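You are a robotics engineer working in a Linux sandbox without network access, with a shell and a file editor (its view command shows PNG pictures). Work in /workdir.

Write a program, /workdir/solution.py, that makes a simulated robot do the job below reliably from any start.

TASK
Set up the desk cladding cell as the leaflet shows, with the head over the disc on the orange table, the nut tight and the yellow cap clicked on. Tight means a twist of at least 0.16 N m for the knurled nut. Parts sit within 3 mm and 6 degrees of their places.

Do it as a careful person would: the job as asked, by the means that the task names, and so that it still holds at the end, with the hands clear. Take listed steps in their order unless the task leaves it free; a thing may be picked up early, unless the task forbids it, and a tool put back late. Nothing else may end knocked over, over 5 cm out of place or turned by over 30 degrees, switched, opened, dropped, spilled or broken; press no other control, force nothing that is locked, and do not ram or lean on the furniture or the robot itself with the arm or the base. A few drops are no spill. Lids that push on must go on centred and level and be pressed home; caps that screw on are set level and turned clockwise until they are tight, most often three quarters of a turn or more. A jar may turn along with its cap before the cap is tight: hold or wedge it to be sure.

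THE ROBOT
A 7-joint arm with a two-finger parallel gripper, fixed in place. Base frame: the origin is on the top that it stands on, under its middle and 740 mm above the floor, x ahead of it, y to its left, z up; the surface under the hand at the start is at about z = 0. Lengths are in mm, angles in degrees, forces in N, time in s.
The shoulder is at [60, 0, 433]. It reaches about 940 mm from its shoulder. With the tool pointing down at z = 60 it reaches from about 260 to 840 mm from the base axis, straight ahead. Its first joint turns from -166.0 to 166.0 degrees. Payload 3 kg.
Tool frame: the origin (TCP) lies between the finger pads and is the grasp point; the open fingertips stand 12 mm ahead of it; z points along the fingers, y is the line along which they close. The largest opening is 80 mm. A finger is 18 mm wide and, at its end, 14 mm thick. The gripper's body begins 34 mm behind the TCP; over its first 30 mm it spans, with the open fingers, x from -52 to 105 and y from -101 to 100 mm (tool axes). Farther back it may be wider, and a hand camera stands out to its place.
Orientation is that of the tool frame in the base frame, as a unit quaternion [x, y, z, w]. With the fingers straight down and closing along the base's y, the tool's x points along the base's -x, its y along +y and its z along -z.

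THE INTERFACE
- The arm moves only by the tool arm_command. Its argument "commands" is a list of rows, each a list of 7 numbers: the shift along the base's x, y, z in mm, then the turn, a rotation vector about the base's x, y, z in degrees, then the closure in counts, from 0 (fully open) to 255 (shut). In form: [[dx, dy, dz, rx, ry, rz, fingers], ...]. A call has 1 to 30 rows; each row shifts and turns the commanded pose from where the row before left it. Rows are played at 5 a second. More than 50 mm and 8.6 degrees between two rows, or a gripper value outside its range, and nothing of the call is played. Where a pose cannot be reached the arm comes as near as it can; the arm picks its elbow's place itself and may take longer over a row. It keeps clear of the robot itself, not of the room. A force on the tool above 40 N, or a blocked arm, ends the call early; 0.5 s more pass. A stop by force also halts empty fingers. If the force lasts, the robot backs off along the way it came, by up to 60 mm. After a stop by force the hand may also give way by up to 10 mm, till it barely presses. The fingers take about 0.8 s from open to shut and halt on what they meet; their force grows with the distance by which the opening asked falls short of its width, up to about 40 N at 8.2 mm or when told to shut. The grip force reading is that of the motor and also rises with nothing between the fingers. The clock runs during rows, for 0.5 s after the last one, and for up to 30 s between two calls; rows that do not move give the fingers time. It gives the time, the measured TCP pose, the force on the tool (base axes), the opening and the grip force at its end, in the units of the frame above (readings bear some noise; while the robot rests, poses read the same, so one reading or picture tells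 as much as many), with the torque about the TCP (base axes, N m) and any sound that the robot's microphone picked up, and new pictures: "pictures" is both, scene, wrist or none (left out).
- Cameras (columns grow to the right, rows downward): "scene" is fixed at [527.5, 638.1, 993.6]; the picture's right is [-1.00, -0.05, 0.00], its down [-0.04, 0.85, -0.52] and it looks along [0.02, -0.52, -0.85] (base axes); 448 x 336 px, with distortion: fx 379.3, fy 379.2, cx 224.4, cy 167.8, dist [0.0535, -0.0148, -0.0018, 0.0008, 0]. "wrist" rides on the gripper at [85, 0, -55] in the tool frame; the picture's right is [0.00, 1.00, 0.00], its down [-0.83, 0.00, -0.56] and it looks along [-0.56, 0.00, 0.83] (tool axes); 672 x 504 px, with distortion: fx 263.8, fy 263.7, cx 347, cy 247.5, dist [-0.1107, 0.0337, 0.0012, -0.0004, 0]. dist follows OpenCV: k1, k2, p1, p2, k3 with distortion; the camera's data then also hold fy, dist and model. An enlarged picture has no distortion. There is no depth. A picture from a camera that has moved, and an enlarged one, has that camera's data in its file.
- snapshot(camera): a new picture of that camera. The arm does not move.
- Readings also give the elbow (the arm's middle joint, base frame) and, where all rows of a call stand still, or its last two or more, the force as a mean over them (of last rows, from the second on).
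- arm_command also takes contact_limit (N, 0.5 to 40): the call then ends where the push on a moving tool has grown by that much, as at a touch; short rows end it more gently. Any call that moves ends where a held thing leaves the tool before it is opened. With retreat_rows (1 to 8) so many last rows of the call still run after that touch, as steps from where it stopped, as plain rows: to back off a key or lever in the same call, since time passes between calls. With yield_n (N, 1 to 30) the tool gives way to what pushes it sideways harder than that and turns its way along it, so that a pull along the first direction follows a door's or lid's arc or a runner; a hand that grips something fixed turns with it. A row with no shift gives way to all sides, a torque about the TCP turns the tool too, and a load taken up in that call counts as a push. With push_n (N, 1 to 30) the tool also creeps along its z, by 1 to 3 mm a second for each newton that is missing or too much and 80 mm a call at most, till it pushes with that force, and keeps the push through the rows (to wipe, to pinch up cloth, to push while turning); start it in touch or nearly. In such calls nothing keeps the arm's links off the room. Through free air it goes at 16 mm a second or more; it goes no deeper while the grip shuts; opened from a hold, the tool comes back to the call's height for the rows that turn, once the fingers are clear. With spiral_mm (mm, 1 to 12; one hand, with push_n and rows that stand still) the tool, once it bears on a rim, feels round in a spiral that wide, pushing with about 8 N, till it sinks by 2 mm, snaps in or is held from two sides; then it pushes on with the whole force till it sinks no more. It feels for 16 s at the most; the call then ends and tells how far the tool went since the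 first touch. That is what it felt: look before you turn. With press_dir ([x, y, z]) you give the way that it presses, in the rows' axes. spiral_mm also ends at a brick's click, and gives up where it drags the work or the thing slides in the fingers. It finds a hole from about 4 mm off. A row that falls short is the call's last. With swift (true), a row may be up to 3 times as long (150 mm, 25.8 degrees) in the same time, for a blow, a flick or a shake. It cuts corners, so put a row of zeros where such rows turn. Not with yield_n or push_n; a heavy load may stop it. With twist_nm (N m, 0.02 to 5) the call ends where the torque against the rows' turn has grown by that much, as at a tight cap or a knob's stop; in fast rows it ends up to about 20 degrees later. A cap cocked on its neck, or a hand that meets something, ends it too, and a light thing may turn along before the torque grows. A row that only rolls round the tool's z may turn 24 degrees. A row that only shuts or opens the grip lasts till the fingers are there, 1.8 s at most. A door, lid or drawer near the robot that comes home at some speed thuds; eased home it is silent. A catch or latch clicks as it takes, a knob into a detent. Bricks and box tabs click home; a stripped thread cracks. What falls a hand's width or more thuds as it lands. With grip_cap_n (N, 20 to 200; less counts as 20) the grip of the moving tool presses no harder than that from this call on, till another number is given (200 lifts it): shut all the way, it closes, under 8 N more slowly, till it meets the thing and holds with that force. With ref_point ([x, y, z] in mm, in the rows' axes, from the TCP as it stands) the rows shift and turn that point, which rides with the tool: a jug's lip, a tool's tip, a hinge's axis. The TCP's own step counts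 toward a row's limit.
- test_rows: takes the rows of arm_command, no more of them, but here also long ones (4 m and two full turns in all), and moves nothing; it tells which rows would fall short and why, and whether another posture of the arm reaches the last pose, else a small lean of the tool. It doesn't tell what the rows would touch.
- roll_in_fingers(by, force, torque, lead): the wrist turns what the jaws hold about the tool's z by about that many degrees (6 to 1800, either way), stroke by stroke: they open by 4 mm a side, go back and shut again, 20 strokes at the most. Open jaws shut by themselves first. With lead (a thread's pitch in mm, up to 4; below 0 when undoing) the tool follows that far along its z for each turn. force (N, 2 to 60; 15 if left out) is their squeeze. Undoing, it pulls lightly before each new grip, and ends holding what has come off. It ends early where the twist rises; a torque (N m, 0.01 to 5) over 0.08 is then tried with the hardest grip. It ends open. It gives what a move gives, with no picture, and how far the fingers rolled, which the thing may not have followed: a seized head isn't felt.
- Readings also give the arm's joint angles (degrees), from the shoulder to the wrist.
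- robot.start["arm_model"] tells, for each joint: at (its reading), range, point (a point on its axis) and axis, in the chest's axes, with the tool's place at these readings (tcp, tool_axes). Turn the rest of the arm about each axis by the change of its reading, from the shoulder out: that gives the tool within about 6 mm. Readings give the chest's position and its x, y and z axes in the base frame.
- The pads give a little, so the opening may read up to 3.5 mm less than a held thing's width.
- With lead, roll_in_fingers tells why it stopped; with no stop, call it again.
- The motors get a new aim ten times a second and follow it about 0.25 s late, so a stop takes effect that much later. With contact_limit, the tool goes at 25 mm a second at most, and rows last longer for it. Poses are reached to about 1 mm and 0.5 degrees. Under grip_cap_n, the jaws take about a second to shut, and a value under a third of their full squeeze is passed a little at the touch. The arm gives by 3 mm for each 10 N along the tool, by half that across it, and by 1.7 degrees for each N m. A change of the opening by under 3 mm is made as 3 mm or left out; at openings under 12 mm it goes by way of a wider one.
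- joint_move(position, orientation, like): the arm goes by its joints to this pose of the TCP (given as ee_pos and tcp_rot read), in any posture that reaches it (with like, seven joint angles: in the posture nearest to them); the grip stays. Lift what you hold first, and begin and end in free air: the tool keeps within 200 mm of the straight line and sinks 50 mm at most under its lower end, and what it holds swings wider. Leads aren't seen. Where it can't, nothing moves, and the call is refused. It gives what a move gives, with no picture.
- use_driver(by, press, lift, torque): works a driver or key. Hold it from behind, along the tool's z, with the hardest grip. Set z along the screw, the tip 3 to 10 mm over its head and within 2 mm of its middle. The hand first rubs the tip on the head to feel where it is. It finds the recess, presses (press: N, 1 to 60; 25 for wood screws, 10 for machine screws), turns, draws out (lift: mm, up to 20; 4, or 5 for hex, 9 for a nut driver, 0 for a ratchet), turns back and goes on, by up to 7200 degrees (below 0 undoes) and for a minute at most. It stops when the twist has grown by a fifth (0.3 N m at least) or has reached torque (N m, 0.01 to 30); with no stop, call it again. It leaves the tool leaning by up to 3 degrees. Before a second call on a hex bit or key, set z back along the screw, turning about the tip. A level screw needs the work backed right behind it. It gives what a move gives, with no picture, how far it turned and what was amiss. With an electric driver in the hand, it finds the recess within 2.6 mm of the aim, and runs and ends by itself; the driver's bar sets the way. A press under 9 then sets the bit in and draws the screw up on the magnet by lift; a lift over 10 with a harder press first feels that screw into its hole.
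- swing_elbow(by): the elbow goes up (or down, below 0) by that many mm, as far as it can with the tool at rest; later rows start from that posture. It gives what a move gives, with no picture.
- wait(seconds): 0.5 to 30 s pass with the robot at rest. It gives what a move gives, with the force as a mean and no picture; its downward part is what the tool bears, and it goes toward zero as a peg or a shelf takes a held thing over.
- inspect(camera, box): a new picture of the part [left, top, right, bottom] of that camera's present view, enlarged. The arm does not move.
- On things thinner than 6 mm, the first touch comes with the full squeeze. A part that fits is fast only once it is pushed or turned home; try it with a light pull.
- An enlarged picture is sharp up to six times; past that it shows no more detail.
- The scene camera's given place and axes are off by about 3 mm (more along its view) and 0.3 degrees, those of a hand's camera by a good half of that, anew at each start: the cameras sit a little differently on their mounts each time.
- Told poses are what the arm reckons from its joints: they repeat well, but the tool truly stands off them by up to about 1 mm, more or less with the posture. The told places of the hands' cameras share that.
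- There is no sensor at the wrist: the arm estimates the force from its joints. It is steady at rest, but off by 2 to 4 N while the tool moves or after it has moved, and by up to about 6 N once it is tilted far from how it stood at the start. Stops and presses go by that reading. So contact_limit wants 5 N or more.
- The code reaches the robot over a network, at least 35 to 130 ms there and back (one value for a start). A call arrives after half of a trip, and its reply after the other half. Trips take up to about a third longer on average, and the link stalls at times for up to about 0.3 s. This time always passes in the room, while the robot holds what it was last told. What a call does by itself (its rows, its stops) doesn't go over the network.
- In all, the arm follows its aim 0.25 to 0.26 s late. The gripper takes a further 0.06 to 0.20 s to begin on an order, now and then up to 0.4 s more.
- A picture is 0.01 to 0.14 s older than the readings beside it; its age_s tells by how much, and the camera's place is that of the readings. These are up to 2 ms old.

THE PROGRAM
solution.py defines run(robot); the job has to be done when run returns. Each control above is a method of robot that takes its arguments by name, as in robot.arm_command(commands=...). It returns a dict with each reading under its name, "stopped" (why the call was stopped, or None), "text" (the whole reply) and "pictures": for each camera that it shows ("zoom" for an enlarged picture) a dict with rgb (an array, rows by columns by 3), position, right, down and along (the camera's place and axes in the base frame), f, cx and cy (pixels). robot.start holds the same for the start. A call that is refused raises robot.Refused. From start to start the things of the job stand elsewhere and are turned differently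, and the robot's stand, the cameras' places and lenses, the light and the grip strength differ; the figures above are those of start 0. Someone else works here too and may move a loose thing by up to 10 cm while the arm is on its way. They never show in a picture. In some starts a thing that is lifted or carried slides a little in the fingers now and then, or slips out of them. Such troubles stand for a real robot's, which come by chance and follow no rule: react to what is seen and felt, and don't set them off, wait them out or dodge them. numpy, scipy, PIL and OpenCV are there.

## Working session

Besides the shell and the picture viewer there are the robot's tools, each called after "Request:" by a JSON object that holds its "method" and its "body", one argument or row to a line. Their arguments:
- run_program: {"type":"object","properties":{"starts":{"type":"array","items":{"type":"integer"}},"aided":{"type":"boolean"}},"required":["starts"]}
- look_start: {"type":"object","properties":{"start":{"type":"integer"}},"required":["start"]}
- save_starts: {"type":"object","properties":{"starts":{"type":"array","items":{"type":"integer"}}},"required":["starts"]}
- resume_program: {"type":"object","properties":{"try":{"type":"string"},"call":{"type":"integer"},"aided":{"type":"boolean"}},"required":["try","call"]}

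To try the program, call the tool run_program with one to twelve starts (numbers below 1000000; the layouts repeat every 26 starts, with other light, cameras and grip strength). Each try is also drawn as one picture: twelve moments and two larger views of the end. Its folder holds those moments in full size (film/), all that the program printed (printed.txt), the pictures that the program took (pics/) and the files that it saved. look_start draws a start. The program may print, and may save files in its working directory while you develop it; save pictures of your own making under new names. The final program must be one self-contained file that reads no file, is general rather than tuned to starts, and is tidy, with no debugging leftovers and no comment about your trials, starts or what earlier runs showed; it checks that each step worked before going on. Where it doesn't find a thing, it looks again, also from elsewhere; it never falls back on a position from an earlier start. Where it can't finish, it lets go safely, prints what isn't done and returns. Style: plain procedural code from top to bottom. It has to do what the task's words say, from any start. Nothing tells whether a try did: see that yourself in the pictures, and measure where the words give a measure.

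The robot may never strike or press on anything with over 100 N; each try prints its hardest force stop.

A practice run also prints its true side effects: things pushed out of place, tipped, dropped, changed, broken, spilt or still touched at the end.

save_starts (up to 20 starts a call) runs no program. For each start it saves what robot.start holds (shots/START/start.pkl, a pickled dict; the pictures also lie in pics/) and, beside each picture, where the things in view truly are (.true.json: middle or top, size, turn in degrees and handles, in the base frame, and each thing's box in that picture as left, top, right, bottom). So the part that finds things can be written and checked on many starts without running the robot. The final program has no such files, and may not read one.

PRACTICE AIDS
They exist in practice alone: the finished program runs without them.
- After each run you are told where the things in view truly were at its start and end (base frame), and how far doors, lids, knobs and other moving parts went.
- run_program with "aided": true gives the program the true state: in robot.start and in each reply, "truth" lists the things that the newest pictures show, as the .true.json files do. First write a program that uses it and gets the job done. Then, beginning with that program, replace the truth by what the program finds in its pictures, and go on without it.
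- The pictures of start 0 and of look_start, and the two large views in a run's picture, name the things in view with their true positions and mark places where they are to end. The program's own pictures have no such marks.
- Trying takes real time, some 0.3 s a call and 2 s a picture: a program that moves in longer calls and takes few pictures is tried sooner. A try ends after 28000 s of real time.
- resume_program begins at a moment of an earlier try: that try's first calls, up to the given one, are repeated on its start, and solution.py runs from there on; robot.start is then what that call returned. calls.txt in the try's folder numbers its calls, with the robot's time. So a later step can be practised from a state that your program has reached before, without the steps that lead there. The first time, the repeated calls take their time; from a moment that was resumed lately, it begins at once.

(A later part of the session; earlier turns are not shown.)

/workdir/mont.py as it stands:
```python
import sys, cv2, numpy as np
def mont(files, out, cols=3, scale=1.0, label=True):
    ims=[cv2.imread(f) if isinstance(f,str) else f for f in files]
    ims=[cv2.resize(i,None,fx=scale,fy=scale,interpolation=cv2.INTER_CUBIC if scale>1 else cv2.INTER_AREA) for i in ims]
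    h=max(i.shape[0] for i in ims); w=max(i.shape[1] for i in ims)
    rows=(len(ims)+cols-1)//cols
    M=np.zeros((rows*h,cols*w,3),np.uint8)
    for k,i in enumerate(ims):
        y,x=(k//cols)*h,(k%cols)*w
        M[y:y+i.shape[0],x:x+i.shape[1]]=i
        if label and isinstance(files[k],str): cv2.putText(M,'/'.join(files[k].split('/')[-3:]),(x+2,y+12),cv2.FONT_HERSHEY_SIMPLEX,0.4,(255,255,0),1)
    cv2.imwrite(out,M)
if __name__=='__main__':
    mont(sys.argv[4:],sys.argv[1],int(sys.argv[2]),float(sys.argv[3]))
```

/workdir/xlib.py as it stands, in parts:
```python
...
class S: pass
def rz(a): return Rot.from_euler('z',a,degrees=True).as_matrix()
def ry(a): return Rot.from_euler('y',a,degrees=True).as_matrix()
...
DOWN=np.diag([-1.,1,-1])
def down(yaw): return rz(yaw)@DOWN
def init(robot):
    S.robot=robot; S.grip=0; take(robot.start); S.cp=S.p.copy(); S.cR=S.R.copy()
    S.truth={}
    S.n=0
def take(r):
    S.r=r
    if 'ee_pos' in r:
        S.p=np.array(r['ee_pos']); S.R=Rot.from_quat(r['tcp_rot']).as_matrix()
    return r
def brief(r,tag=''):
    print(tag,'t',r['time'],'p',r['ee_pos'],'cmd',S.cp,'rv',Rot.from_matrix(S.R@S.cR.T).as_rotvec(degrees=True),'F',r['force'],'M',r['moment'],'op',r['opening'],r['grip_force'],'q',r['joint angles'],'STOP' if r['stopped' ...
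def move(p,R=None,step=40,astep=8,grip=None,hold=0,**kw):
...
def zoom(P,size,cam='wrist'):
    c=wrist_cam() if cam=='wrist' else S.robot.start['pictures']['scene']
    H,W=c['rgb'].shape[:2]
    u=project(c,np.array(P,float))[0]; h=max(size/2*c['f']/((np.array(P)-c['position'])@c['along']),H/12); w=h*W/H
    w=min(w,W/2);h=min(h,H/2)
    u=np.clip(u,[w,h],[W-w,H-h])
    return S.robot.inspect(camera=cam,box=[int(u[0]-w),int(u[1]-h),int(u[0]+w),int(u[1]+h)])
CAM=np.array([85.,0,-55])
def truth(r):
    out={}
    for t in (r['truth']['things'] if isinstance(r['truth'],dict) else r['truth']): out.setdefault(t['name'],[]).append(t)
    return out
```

Request:
{"method": "run_program", "body": {
  "starts": [1],
  "aided": true
}}

```text
start 1: the program ran to its end; ended at 76 s after 60 calls; force stops 0; side effects: none; picture: runs/004_start1/film.png
truly, at the start (base frame, mm): workpiece disc middle [106.0, 526.0, 9.0], turned 58.0 degrees; small die block middle [166.0, 404.0, 12.0], turned -18.0 degrees; height collar middle [271.0, 735.0, 11.0], turned -81.0 degrees; head arm middle [259.0, 460.0, 11.0], turned -162.0 degrees; powder nozzle middle [462.0, 307.0, 43.0], turned 43.0 degrees; head body middle [476.0, 436.0, 24.0], turned -37.0 degrees; lens barrel middle [380.0, 694.0, 22.0], turned -90.0 degrees; green screen panel middle [325.0, -33.0, 69.0], turned 0.0 degrees; green screen panel middle [325.0, -89.0, 69.0], turned 0.0 degrees; green screen panel middle [325.0, 23.0, 69.0], turned 0.0 degrees; gold spatter guard middle [325.0, 79.0, 32.0], turned 0.0 degrees; knurled nut middle [339.0, 474.0, 8.0], turned 155.0 degrees; yellow dust cap middle [305.0, 619.0, 8.0], turned -91.0 degrees; leaflet middle [625.0, 579.0, 133.0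], turned -92.0 degrees
truly, at the end (base frame, mm): workpiece disc middle [106.0, 526.0, 9.0], turned 58.0 degrees; small die block middle [166.0, 404.0, 12.0], turned -18.0 degrees; height collar middle [271.0, 735.0, 11.0], turned -81.0 degrees; head arm middle [259.0, 460.0, 11.0], turned -162.0 degrees; powder nozzle middle [462.0, 307.0, 43.0], turned 43.0 degrees; head body middle [476.0, 436.0, 24.0], turned -37.0 degrees; lens barrel middle [380.0, 694.0, 22.0], turned -90.0 degrees; green screen panel middle [325.0, -33.0, 69.0], turned 0.0 degrees; green screen panel middle [325.0, -89.0, 69.0], turned 0.0 degrees; green screen panel middle [325.0, 23.0, 69.0], turned 0.0 degrees; gold spatter guard middle [325.0, 79.0, 32.0], turned 0.0 degrees; knurled nut middle [339.0, 474.0, 8.0], turned 155.0 degrees; yellow dust cap middle [305.0, 619.0, 8.0], turned -91.0 degrees
1]
elbow: [84.8, -38.9, 755.7]
joints allow a turn about the tool's z of: [120.0, -260.0]
chest position: [0.1, -0.0, 432.8]
chest axes: [[1.0, 0.0, 0.0], [0.0, 1.0, 0.0], [0.0, 0.0, 1.0]]
{'stopped': None, 'text': 'would fall short: row 1 (row 1: the arm is stretched; short by 12.0 mm and 0.0 degrees; no clear posture reaches the last pose from here; it does with the tool turned by [17.0, -25.0, -3.0] degrees about the base axes)', 'would fall short': 'row 1 (row 1: the arm is stretched; short by 12.0 mm and 0.0 degrees; no clear posture reaches the last pose from here; it does with the tool turned by [17.0, -25.0, -3.0] degrees about the base axes)', 'truth': [{'name': 'workpiece disc', 'centre': [106.0, 526.0, 9.0], 'size': [56.0, 56.0, 18.0], 'yaw': 58.0, 'tilt': 0, 'foot_top_z': [0.0, 18.0]}, {'name': 'small die block', 'centre': [166.0, 404.0, 12.0], 'size': [44.0, 56.0, 24.0], 'yaw':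 -18.0, 'tilt': 0, 'foot_top_z': [0.0, 24.0]}, {'name': 'height collar', 'centre': [271.0, 735.0, 11.0], 'size': [34.0, 34.0, 22.0], 'yaw': -81.0, 'tilt': 0, 'foot_top_z': [0.0, 22.0]}, {'name': 'head arm', 'centre': [259.0, 460.0, 11.0], 'size': [44.0, 124.0, 22.0], 'yaw': -162.0, 'tilt': 0, 'foot_top_z': [0.0, 22.0]}, {'name': 'powder nozzle', 'centre': [462.0, 307.0, 43.0], 'size': [42.0, 42.0, 86.0], 'yaw': 43.0, 'tilt': 0, 'foot_top_z': [0.0, 86.0]}, {'name': 'head body', 'centre': [476.0, 436.0, 24.0], 'size': [44.0, 44.0, 48.0], 'yaw': -37.0, 'tilt': 0, 'foot_top_z': [0.0, 48.0]}, {'name': 'lens barrel', 'centre': [380.0, 694.0, 22.0], 'size': [36.0, 36.0, 44.0], 'yaw': -90.0, 'tilt': 0, 'foot_top_z': [0.0, 44.0]}, {'name': 'green screen panel', 'centre': [325.0, -33.0, 69.0], 'size': [170.0, 4.0, 125.0], 'yaw': 0.0, 'tilt': 0, 'foot_top_z': [6.0, 131.0]}, {'name': 'green screen panel', 'centre': [325.0, -89.0, 69.0], 'size': [170.0, 4.0, 125.0], 'yaw': 0.0, 'tilt': 0, 'foot_top_z': [6.0, 131.0]}, {'name': 'green screen panel', 'centre': [325.0, 23.0, 69.0], 'size': [170.0, 4.0, 125.0], 'yaw': 0.0, 'tilt': 0, 'foot_top_z': [6.0, 131.0]}, {'name': 'gold spatter guard', 'centre': [325.0, 79.0, 32.0], 'size': [170.0, 4.0, 52.0], 'yaw': 0.0, 'tilt': 0, 'foot_top_z': [6.0, 58.0]}, {'name': 'knurled nut', 'centre': [339.0, 474.0, 8.0], 'size': [28.0, 28.0, 15.0], 'yaw': 155.0, 'tilt': 0, 'foot_top_z': [0.0, 15.0]}, {'name': 'yellow dust cap', 'centre': [305.0, 619.0, 8.0], 'size': [19.0, 19.0, 16.0], 'yaw': -91.0, 'tilt': 0, 'foot_top_z': [0.0, 16.0]}], 'pictures': {}}
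```

```bash
cd /workdir; grep -v "^{" runs/004_start1/printed.txt | cut -c1-230 | sed -n 2,12p; P=runs/004_start1/pics; ls $P | grep png | wc -l; python3 mont.py tmp/m.png 3 1.0 $P/00[1-6]_zoom.png
```

```text
 t 2.2 p [409.9, 244.7, 365.7] cmd [410. 245. 365.] rv [0. 0. 0.] F [0.6, -1.3, 0.9] M [0.04, 0.09, 0.13] op 79.9 0.0 q [45.1, -16.0, -10.1, 146.3, -3.6, 49.6, 37.7]   []
 t 4.8 p [197.0, 279.5, 277.7] cmd [196.23 280.   277.39] rv [0.23 0.08 0.04] F [-0.2, -2.0, 1.4] M [0.37, 0.17, -0.05] op 79.9 0.0 q [69.4, -27.5, -2.5, 173.8, -39.3, 31.6, 100.6]   []
 t 6.4 p [205.3, 244.7, 265.1] cmd [205.21 245.   265.  ] rv [ 0.   -0.11 -0.11] F [-0.8, 1.0, 0.3] M [-0.13, 0.04, -0.22] op 79.9 0.2 q [94.5, -37.1, -47.7, 173.7, -42.4, 41.6, 87.6]   []
 t 9.9 p [325.7, 124.8, 264.9] cmd [325.   125.21 265.  ] rv [ 0.    0.32 -0.16] F [0.0, 1.6, 1.0] M [-0.11, 0.12, 0.02] op 79.9 0.1 q [79.7, -54.1, -69.8, 169.1, -62.9, 58.6, -22.4]   []
 t 11.5 p [390.3, 85.5, 277.6] cmd [390.    86.23 277.39] rv [-0.04 -0.11  0.15] F [-1.1, 0.6, -0.5] M [-0.2, -0.01, -0.12] op 79.9 0.2 q [72.3, -64.4, -83.2, 163.2, -61.0, 51.9, -43.6]   []
 t 14.9 p [411.1, -0.7, 365.7] cmd [410.   0. 365.] rv [-0.11  0.11  0.  ] F [-0.6, -0.6, 0.2] M [-0.07, 0.1, -0.21] op 79.9 0.0 q [52.9, -47.6, -52.6, 156.0, -40.6, 64.5, 32.0]   []
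 t 16.7 p [300.6, -0.9, 348.5] cmd [115.54   0.   320.6 ] rv [ 0.25  6.45 -0.21] F [-0.6, -1.8, 0.2] M [0.14, 0.21, 0.07] op 79.9 0.1 q [51.8, -92.1, -55.9, 173.6, -58.7, 93.1, 46.4]   []
 t 20.5 p [556.9, 421.0, 313.9] cmd [452.5  553.61 275.  ] rv [ -3.8    1.52 -14.41] F [0.5, -0.2, -1.2] M [-0.05, 0.25, -0.02] op 79.9 0.1 q [163.8, -72.1, -92.9, 93.1, -71.2, 90.4, 30.2]   []
 t 23.1 p [408.0, 346.8, 283.0] cmd [303.86 480.   245.  ] rv [ -0.34   4.14 -14.13] F [0.7, 0.2, 1.2] M [0.15, 0.1, -0.1] op 79.9 0.1 q [140.9, -67.7, -89.0, 130.5, -67.7, 76.4, 102.6]   []
 t 25.6 p [259.0, 449.8, 283.5] cmd [113.41 610.68 245.  ] rv [ -4.08   0.67 -32.52] F [1.0, 1.0, 1.0] M [-0.01, 0.33, -0.04] op 79.9 0.0 q [163.8, -59.4, -90.9, 129.9, -63.1, 73.3, 55.9]   []
 t 27.4 p [242.4, 260.8, 286.0] cmd [ 86.93 307.89 248.87] rv [ -8.71   7.96 -31.92] F [0.9, 1.6, 0.0] M [-0.07, 0.27, -0.21] op 79.9 0.2 q [113.9, -68.7, -74.5, 166.1, -70.1, 67.1, 47.5]   []
34
```

View /workdir/tmp/m.png

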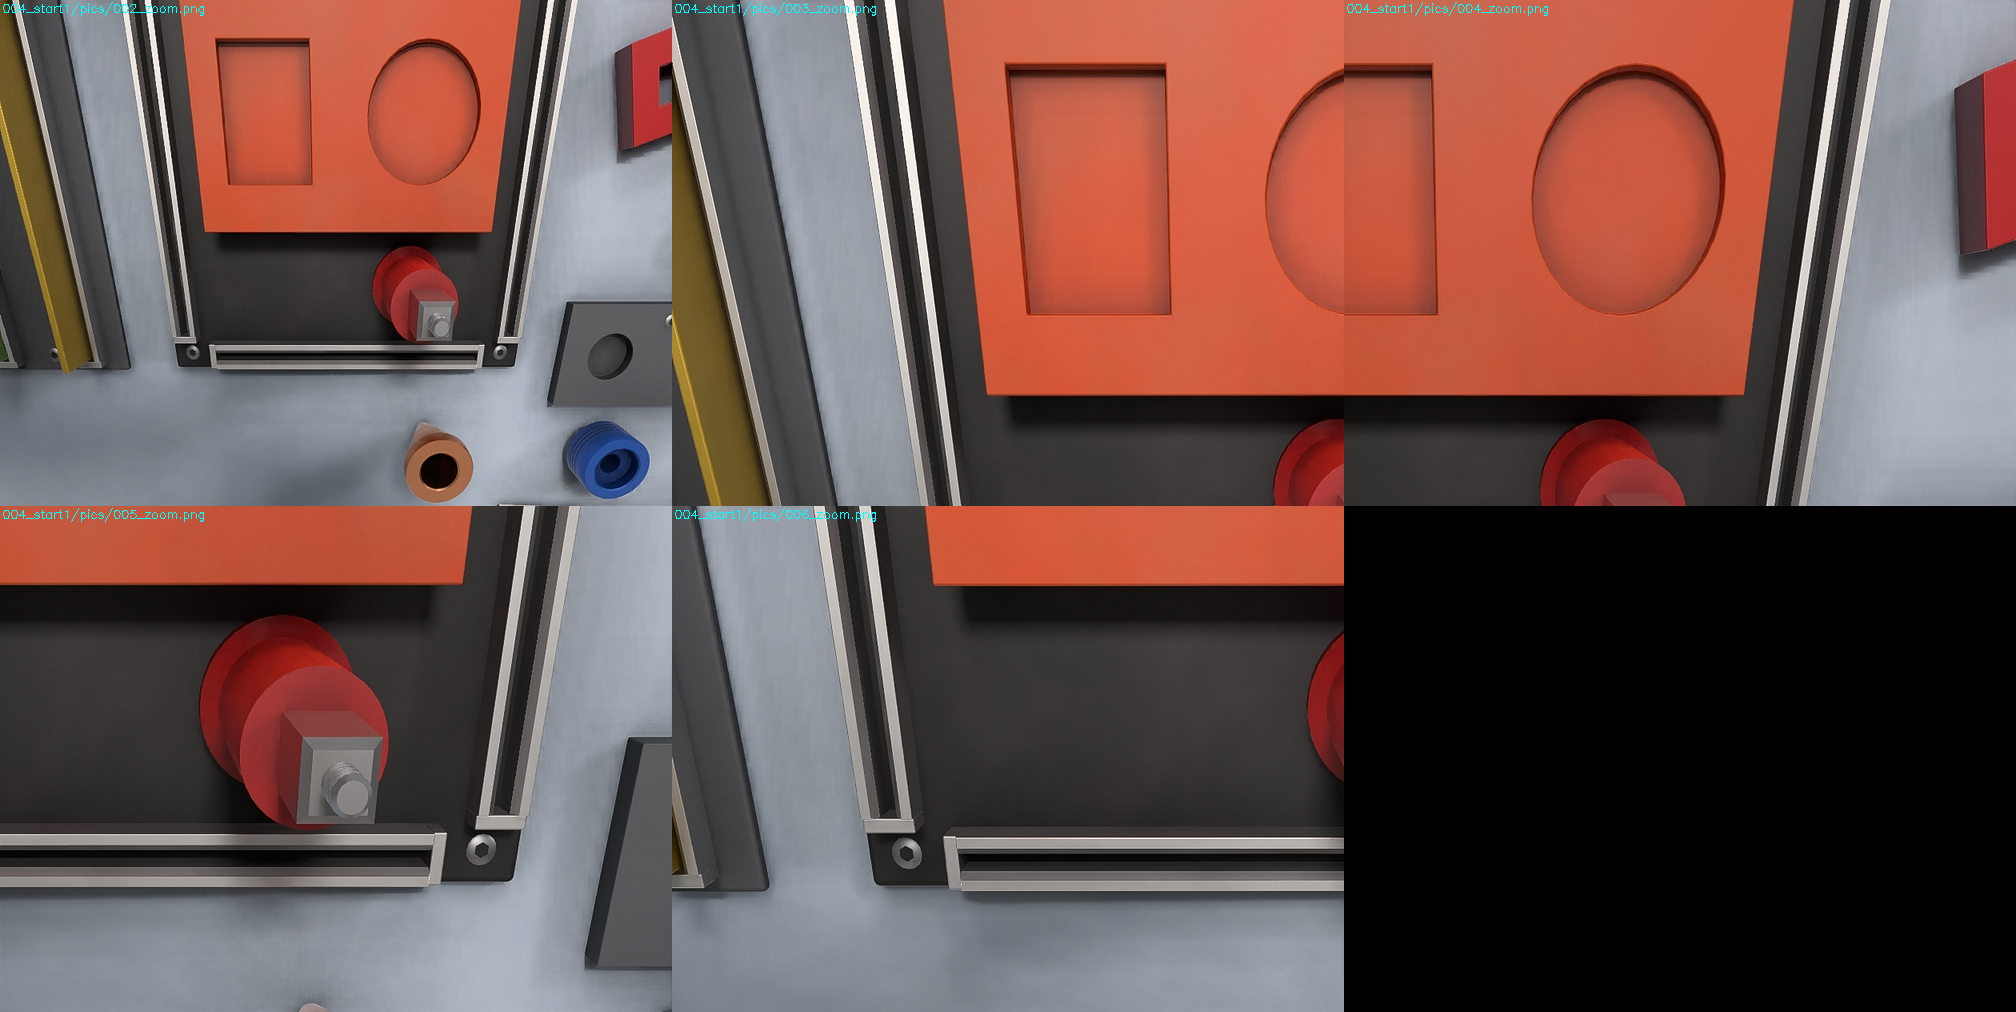

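```bash
cd /workdir; P=runs/004_start1/pics; ls $P | grep png | tr '\n' ' '; python3 mont.py tmp/m.png 3 0.9 $(ls $P/*zoom.png | sed -n 6,14p); python3 mont.py tmp/m2.png 5 0.55 $(ls $P/*zoom.png | sed -n 15,40p)
```

```text
000_scene.png 000_wrist.png 002_zoom.png 003_zoom.png 004_zoom.png 005_zoom.png 006_zoom.png 008_zoom.png 011_zoom.png 013_zoom.png 016_zoom.png 018_zoom.png 021_zoom.png 022_zoom.png 024_zoom.png 027_zoom.png 029_zoom.png 031_zoom.png 034_zoom.png 036_zoom.png 039_zoom.png 041_zoom.png 043_zoom.png 046_zoom.png 048_zoom.png 051_zoom.png 053_zoom.png 056_zoom.png 058_zoom.png 061_zoom.png 063_zoom.png 065_zoom.png 068_zoom.png 070_zoom.png 
```

View /workdir/tmp/m.png

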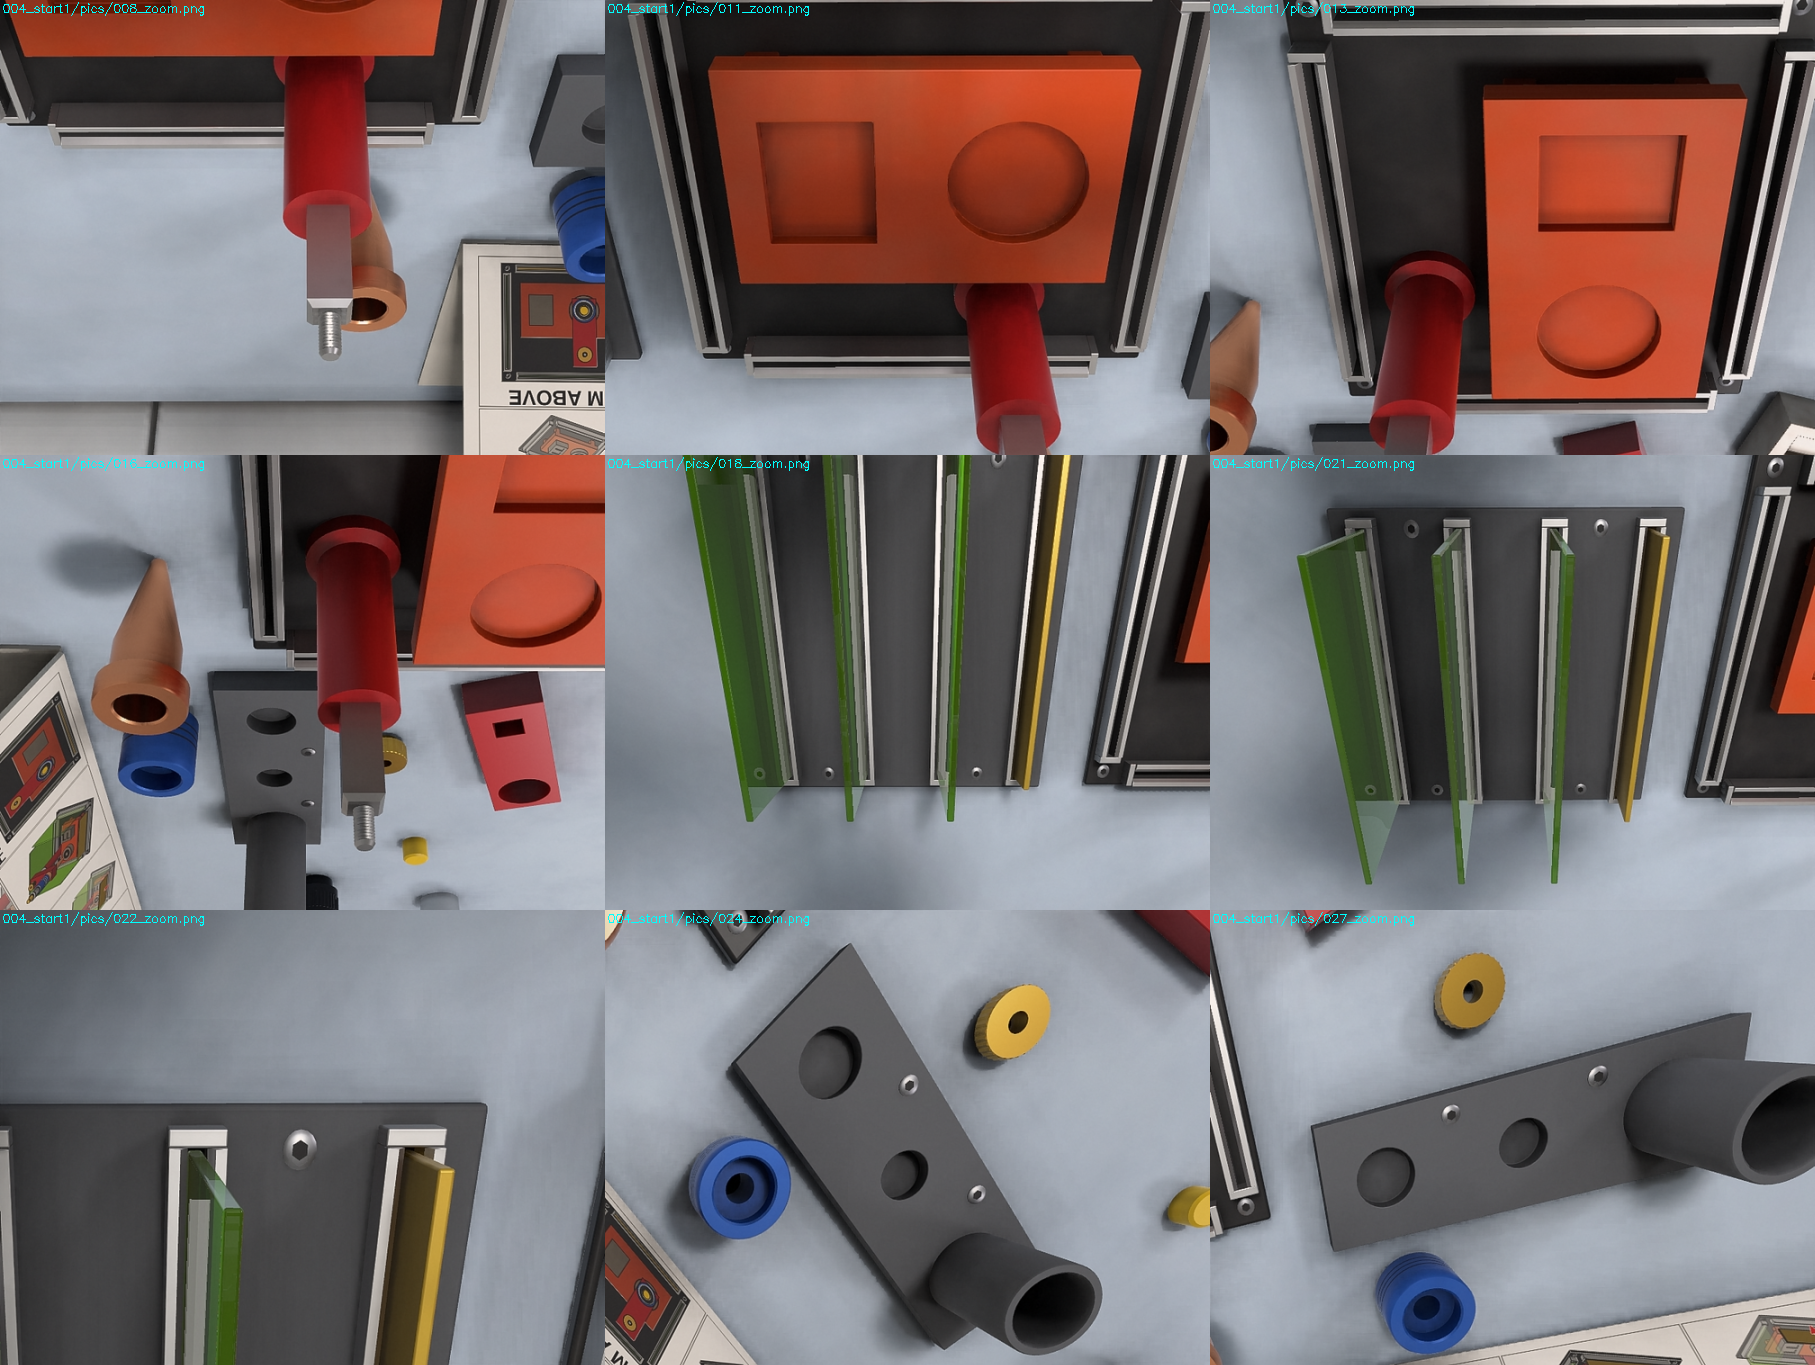

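View /workdir/tmp/m2.png

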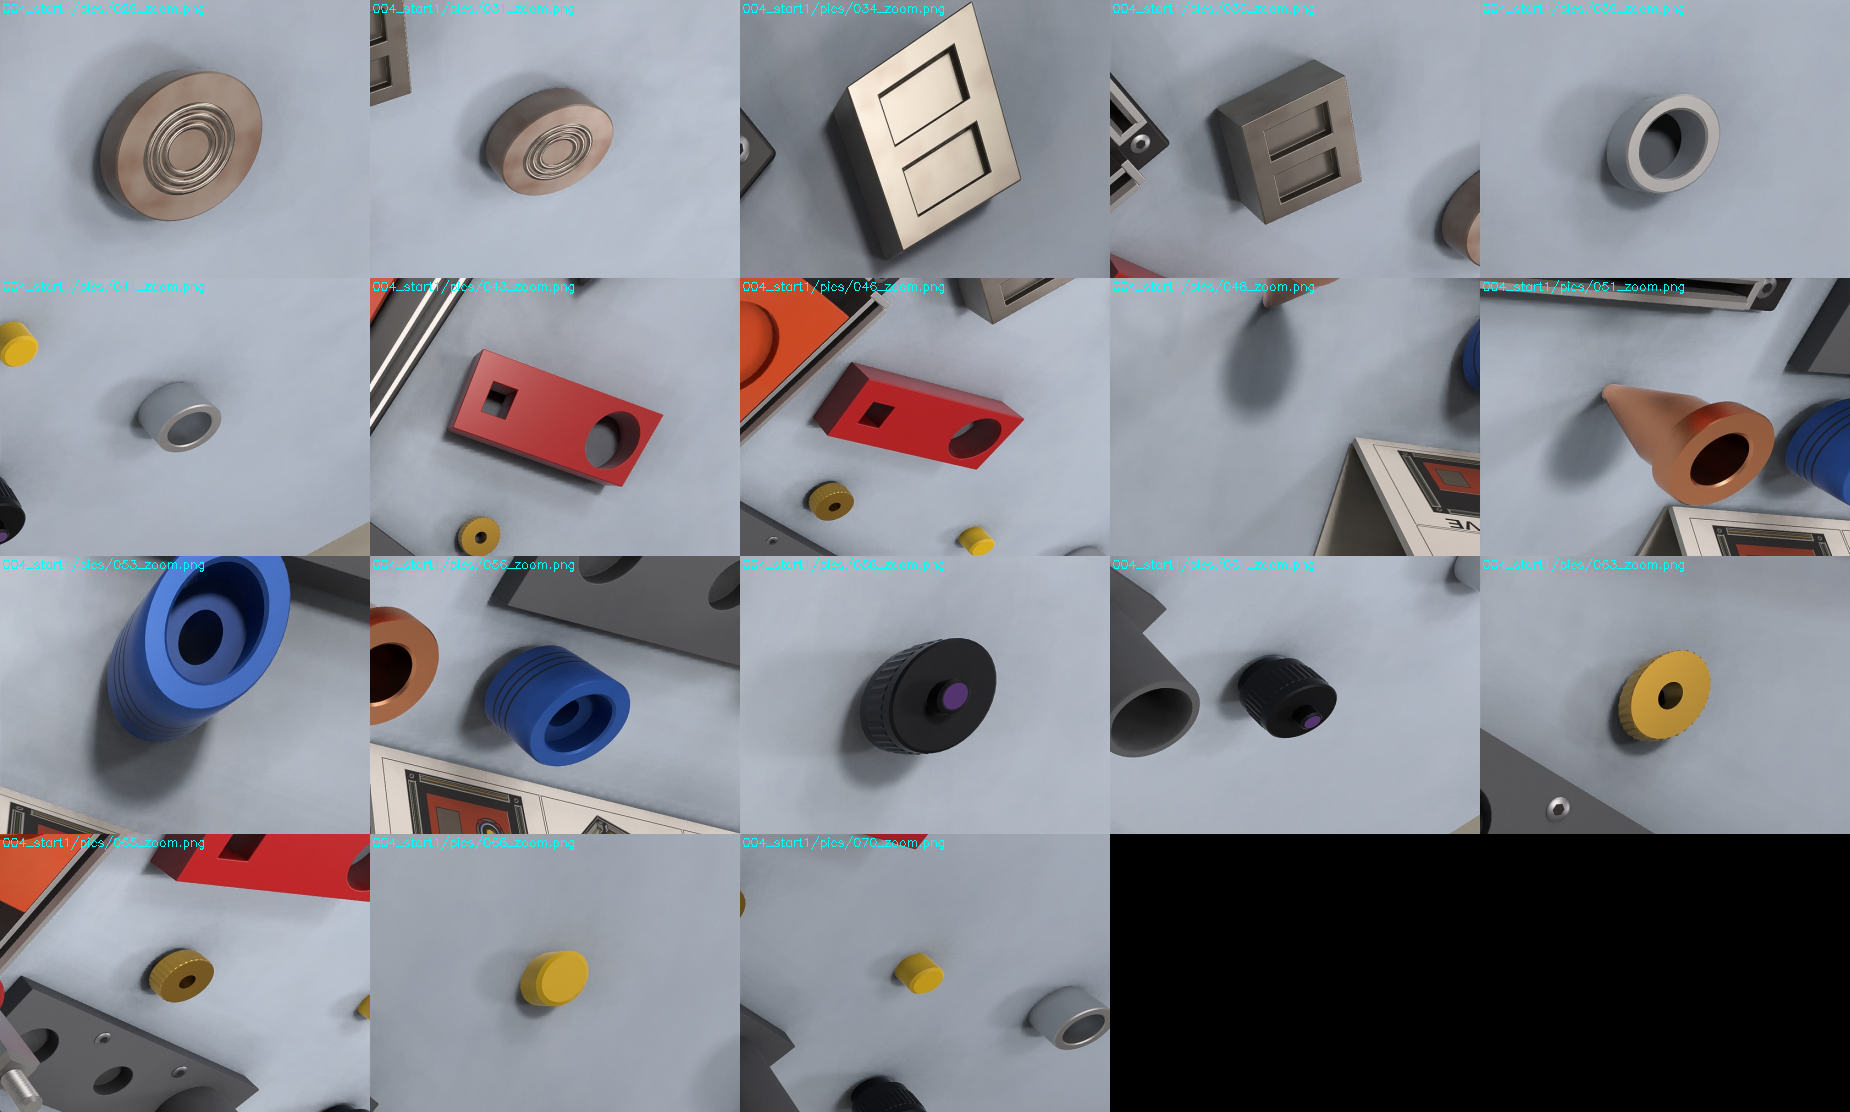

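```bash
cd /workdir
cat > kin.py <<'EOF'
import numpy as np
from scipy.spatial.transform import Rotation as Rot
ARM={}
def arm_setup(start):
    m=start['arm_model']; o=np.array(start['chest position']); A=np.array(start['chest axes']).T
    ARM['at']=np.radians(m['at']); ARM['lo'],ARM['hi']=np.radians(m['range']).T
    ARM['pt']=np.array(m['point'])@A.T+o; ax=np.array(m['axis'])@A.T; ARM['ax']=ax/np.linalg.norm(ax,axis=1)[:,None]
    ARM['p']=A@np.array(m['tcp'])+o; ARM['R']=Rot.from_matrix(A@np.array(m['tool_axes']).T).as_matrix()
    ARM['K']=np.array([np.cross(np.eye(3),a) for a in ARM['ax']]); ARM['K2']=ARM['K']@ARM['K']
def fk(q):
    n=len(q); R=np.tile(np.eye(3),(n,1,1)); t=np.zeros((n,3)); pts=np.empty((n,7,3)); axs=np.empty((n,7,3))
    d=q-ARM['at']; s=np.sin(d); c=1-np.cos(d)
    for j in range(7):
        pts[:,j]=R@ARM['pt'][j]+t; axs[:,j]=R@ARM['ax'][j]
        R=R@(np.eye(3)+s[:,j,None,None]*ARM['K'][j]+c[:,j,None,None]*ARM['K2'][j]); t=pts[:,j]-R@ARM['pt'][j]
    return R@ARM['p']+t,R@ARM['R'],pts,axs
def ik(p,R,q0,iters=40,margin=4.0):
    q=q0.copy(); lo=ARM['lo']+np.radians(margin); hi=ARM['hi']-np.radians(margin); lo[3]=np.radians(32)
    for it in range(iters):
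        q=np.clip(q,lo,hi)
        pp,RR,pts,axs=fk(q)
        e=np.concatenate([(p-pp)/300,Rot.from_matrix(R@RR.transpose(0,2,1)).as_rotvec()],1)
        J=np.concatenate([np.cross(axs,pp[:,None]-pts)/300,axs],2).transpose(0,2,1)
        for k in range(2):
            JT=J.transpose(0,2,1)
            dq=(JT@np.linalg.solve(J@JT+1e-3*np.eye(6),e[...,None]))[...,0]
            if k==0: J=J*~(((q<=lo)&(dq<0))|((q>=hi)&(dq>0)))[:,None,:]
        q=q+dq*np.minimum(1,0.4/(np.abs(dq).max(1)+1e-9))[:,None]
    q=np.clip(q,lo,hi); pp,RR,_,_=fk(q)
    err=np.linalg.norm(p-pp,axis=1)+5*np.degrees(Rot.from_matrix(R@RR.transpose(0,2,1)).magnitude())
    return q,err
def seeds(p,R):
    az=np.arctan2(p[1],p[0]-60); out=[]
    for q7 in(-150,-45,60):
        for d in (0,-35,35):
            out.append([az+np.radians(d),*np.radians([10,-d,120,0,50,q7])])
    return np.array(out)
def best_q(p,R):
    q0=seeds(p,R); q,e=ik(np.tile(p,(len(q0),1)),np.tile(R,(len(q0),1,1)),q0)
    c=e+np.abs(q[:,2])+0.3*np.abs(q[:,4]); i=np.argmin(c)
    return np.degrees(q[i]),e[i]
EOF
cat >> xlib.py <<'EOF'
def jmove(p,R):
    p=np.array(p,float); q,e=best_q(p,R)
    try:
        r=take(S.robot.joint_move(position=[float(x) for x in p],orientation=[float(x) for x in Rot.from_matrix(R).as_quat()],like=[float(x) for x in q]))
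    except S.robot.Refused as ex:
        print('REFUSED',p,q,e,ex); return None
    S.cp=p; S.cR=R; print('want q',q,round(e,1)); brief(r,'jm'); return r
EOF
cat > build.sh <<'EOF'
#!/bin/bash
cat kin.py xlib.py "$1" > solution.py
EOF
cat > e2.py <<'EOF'
import sys
def run(robot):
    sys.stdout=open('log.txt','w')
    init(robot); arm_setup(robot.start)
    T=truth(robot.start)
    sc=robot.start['pictures']['scene']
    # hand from the scene camera: tool z along the picture's down, turned about it
    P=np.array([260.,480,330])
    v=P-sc['position']; v/=np.linalg.norm(v)
    z=np.array([0,0,-1.]); z=z-v*(z@v); z/=np.linalg.norm(z); print(z,v)
    for a in (0,90,180,-90):
        x=-v; R=np.stack([x,np.cross(z,x),z],1)@rz(a)
        if jmove(P,R):
            pickle.dump((S.p,S.R),open(f'hand{a}.pkl','wb'))
            zoom(P-z*70,230,'scene'); zoom(P-z*20,110,'scene')
    jmove([300,480,330],down(60))
    robot.snapshot(camera='wrist')
    robot.inspect(camera='wrist',box=[160,270,300,400])
    for g in (128,230,255):
        brief(move(S.cp,grip=g,hold=5),'grip'); robot.inspect(camera='wrist',box=[260,270,440,420])
    move(S.cp,grip=0,hold=5)
    def side(P,dist,size,yaw,elev):
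        R=rz(yaw)@ry(-(56-elev))@DOWN; P=np.array(P,float)
        a=R@np.array([-0.5638,0,0.8259]); c=P-a*dist
        p=c-R@CAM
        move(S.cp*[1,1,0]+[0,0,300])
        if jmove([p[0],p[1],300],R):
            brief(move(p,R,hold=1)); zoom(P,size); return True
    side([462,307,43],330,110,-50,22)
    side([476,436,24],330,70,-80,25)
    side([380,694,22],280,60,60,22)
    zoom([305,619,8],40);zoom([271,735,11],40)
    side([390,280,130],300,80,-20,15)
    zoom([390,280,50],110); zoom([300,280,30],100)
    side([410,540,40],300,100,-20,25)
    side([325,79,20],330,100,-90,25)
    move(S.cp*[1,1,0]+[0,0,300])
    sys.stdout.flush()
EOF
./build.sh e2.py; python3 - <<'EOF'
import sys; sys.path.insert(0,'/workdir')
import pickle,numpy as np,time
from kin import *
s=pickle.load(open('/workdir/shots/1/start.pkl','rb')); arm_setup(s)
print(fk(np.radians([[163.8, -72.1, -92.9, 93.1, -71.2, 90.4, 30.2]]))[0], '556.9, 421.0, 313.9')
t=time.time();print(best_q(np.array([400,300,50.]),np.diag([-1.,1,-1])),time.time()-t)
EOF
```

```text
[[557.41327025 420.59209221 313.57680641]] 556.9, 421.0, 313.9
(array([ 40.775227  ,  37.23549887,   0.23403161, 138.85406939,
        -2.09704685,   3.9177525 ,  43.05247346]), np.float64(2.3946523882823756e-13)) 0.018747806549072266
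```

Request:
{"method": "run_program", "body": {
  "starts": [1],
  "aided": true
}}

```text
start 1: the program ran to its end; ended at 64 s after 49 calls; force stops 1, the hardest at 48 N; side effects: none; picture: runs/005_start1/film.png
truly, at the start (base frame, mm): workpiece disc middle [106.0, 526.0, 9.0], turned 58.0 degrees; small die block middle [166.0, 404.0, 12.0], turned -18.0 degrees; height collar middle [271.0, 735.0, 11.0], turned -81.0 degrees; head arm middle [259.0, 460.0, 11.0], turned -162.0 degrees; powder nozzle middle [462.0, 307.0, 43.0], turned 43.0 degrees; head body middle [476.0, 436.0, 24.0], turned -37.0 degrees; lens barrel middle [380.0, 694.0, 22.0], turned -90.0 degrees; green screen panel middle [325.0, -33.0, 69.0], turned 0.0 degrees; green screen panel middle [325.0, -89.0, 69.0], turned 0.0 degrees; green screen panel middle [325.0, 23.0, 69.0], turned 0.0 degrees; gold spatter guard middle [325.0, 79.0, 32.0], turned 0.0 degrees; knurled nut middle [339.0, 474.0, 8.0], turned 155.0 degrees; yellow dust cap middle [305.0, 619.0, 8.0], turned -91.0 degrees; leaflet middle [625.0, 579.0, 133.0], turned -92.0 degrees
truly, at the end (base frame, mm): workpiece disc middle [106.0, 526.0, 9.0], turned 58.0 degrees; small die block middle [166.0, 404.0, 12.0], turned -18.0 degrees; height collar middle [271.0, 735.0, 11.0], turned -81.0 degrees; head arm middle [259.0, 460.0, 11.0], turned -162.0 degrees; powder nozzle middle [462.0, 307.0, 43.0], turned 43.0 degrees; head body middle [476.0, 436.0, 24.0], turned -37.0 degrees; lens barrel middle [380.0, 694.0, 22.0], turned -90.0 degrees; green screen panel middle [325.0, -33.0, 69.0], turned 0.0 degrees; green screen panel middle [325.0, -89.0, 69.0], turned 0.0 degrees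; green screen panel middle [325.0, 23.0, 69.0], turned 0.0 degrees; gold spatter guard middle [325.0, 79.0, 32.0], turned 0.0 degrees; knurled nut middle [339.0, 474.0, 8.0], turned 155.0 degrees; yellow dust cap middle [305.0, 619.0, 8.0], turned -91.0 degrees
```

```bash
cd /workdir; R=runs/005_start1; ls $R; cut -c1-250 $R/log.txt | grep -E "REF|STOP|jm|want|grip" | cut -c1-330 | head -24;  P=$R/pics; python3 mont.py tmp/m.png 4 1.0 $(ls $P/*zoom.png | sed -n 1,8p); python3 mont.py tmp/m2.png 4 0.7 $(ls $P/*.png | sed -n 11,40p)
```

```text
calls.txt
film
film.png
hand-90.pkl
hand0.pkl
hand180.pkl
hand90.pkl
log.txt
pics
printed.txt
solution.py
want q [ 58.36   3.19   0.06 133.88  52.83  49.9   61.48] 0.0
jm t 2.0 p [260.1, 479.7, 329.9] cmd [260. 480. 330.] rv [ 0.   -0.16 -0.07] F [-1.7, -0.2, 0.2] M [0.04, -0.28, -0.03] op 79.9 0.0 q [56.3, 3.2, 2.2, 134.0, 52.7, 49.6, 61.6]   []
want q [  -3.41    6.51   62.67  134.59   47.06   45.93 -205.  ] 0.0
jm t 9.2 p [260.0, 479.5, 330.3] cmd [260. 480. 330.] rv [-0.22  0.11 -0.09] F [-1.3, 2.1, -1.7] M [-0.07, -0.26, -0.12] op 79.9 0.1 q [-0.9, 6.0, 60.0, 134.5, 47.5, 46.4, -205.1]   []
want q [  57.73    3.2     0.7   133.88   52.8    49.87 -118.5 ] 0.0
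jm t 12.1 p [260.6, 480.0, 330.7] cmd [260. 480. 330.] rv [-0.29  0.1  -0.09] F [0.0, 0.8, -0.1] M [-0.07, -0.05, -0.09] op 79.9 0.1 q [50.5, 3.3, 7.9, 133.8, 52.2, 49.8, -118.0]   []
want q [ 59.26   3.19  -0.85 133.88  52.88  49.93 -28.55] 0.0
jm t 15.1 p [259.9, 479.8, 329.8] cmd [260. 480. 330.] rv [-0.06  0.02 -0.04] F [-1.3, 0.3, 0.3] M [-0.06, -0.08, -0.21] op 79.9 0.1 q [50.7, 3.2, 7.8, 133.9, 52.3, 49.5, -28.1]   []
want q [ 66.79   5.45  -3.38 127.73   0.44  46.83   3.12] 0.0
jm t 17.2 p [300.3, 480.0, 329.6] cmd [300. 480. 330.] rv [ 0.06 -0.1   0.16] F [-0.3, -0.6, -0.2] M [-0.05, 0.12, -0.09] op 79.9 0.0 q [66.6, 5.5, -3.3, 127.8, 0.5, 46.6, 2.9]   []
grip t 19.7 p [300.3, 479.8, 329.6] cmd [300. 480. 330.] rv [0.1  0.06 0.1 ] F [-0.3, -0.6, -0.3] M [-0.05, 0.14, -0.1] op 40.1 0.0 q [66.6, 5.5, -3.3, 127.8, 0.5, 46.5, 2.9]   []
grip t 21.9 p [300.3, 479.8, 329.6] cmd [300. 480. 330.] rv [0.1  0.06 0.1 ] F [-0.3, -0.4, -0.2] M [-0.07, 0.13, -0.09] op 8.2 0.0 q [66.6, 5.5, -3.3, 127.8, 0.5, 46.5, 2.9]   []
grip t 23.9 p [300.3, 479.8, 329.6] cmd [300. 480. 330.] rv [0.1  0.06 0.1 ] F [-0.5, -0.6, -0.2] M [-0.06, 0.09, -0.09] op 0.0 30.0 q [66.6, 5.5, -3.3, 127.8, 0.5, 46.5, 2.9]   []
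want q [126.98  33.53 -63.13 117.87  -1.31  60.83 114.99] 0.0
jm t 30.5 p [329.7, 464.5, 300.2] cmd [329.95 464.37 300.  ] rv [ 0.11 -0.16  0.09] F [0.5, -1.0, -1.2] M [0.0, 0.27, -0.26] op 79.9 0.0 q [126.7, 33.2, -62.8, 117.9, -1.8, 60.7, 115.3]   []
REFUSED [441.5  631.65 300.  ] [  45.6    76.86   70.32   32.    -79.86  116.5  -205.  ] 42.20329672488998 it found no way there; nothing moved
want q [ 86.9   15.34 -19.97 136.37  -0.99  -4.48  10.17] 0.0
jm t 37.4 p [301.1, 555.7, 299.6] cmd [300.52 556.33 300.  ] rv [ 0.01 -0.19 -0.22] F [-0.1, 0.4, 0.5] M [-0.14, 0.03, -0.14] op 79.9 0.0 q [87.7, 15.5, -21.0, 136.4, -1.9, -4.7, 11.2]   []
want q [ 13.51 -28.7   70.22 156.48 -19.86  43.31 115.  ] 0.0
jm t 44.2 p [211.7, 345.0, 300.0] cmd [211.49 344.97 300.  ] rv [-0.2   0.    0.12] F [-0.9, 0.4, 1.8] M [-0.08, 0.52, 0.0] op 79.9 0.1 q [13.1, -28.8, 70.6, 156.4, -19.7, 43.4, 114.6]   []
want q [ 96.99  26.79 -19.36 104.82 -26.22  57.88 114.89] 0.0
jm t 50.1 p [249.2, 599.1, 299.8] cmd [248.93 598.62 300.  ] rv [-0.07  0.14 -0.34] F [0.8, -2.7, 0.2] M [0.23, 0.26, 0.13] op 79.9 0.1 q [96.5, 26.9, -18.9, 104.5, -26.1, 58.3, 114.9]   []
want q [  48.18   -1.73    5.95  140.15  -18.74   68.59 -204.81] 0.0
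jm t 61.2 p [325.4, 277.7, 300.3] cmd [325.   277.67 300.  ] rv [-0.1   0.08 -0.02] F [-0.6, -1.8, -0.5] M [0.05, 0.25, 0.15] op 79.9 0.0 q [60.7, -1.6, -6.6, 140.0, -19.1, 68.8, -204.6]   []
```

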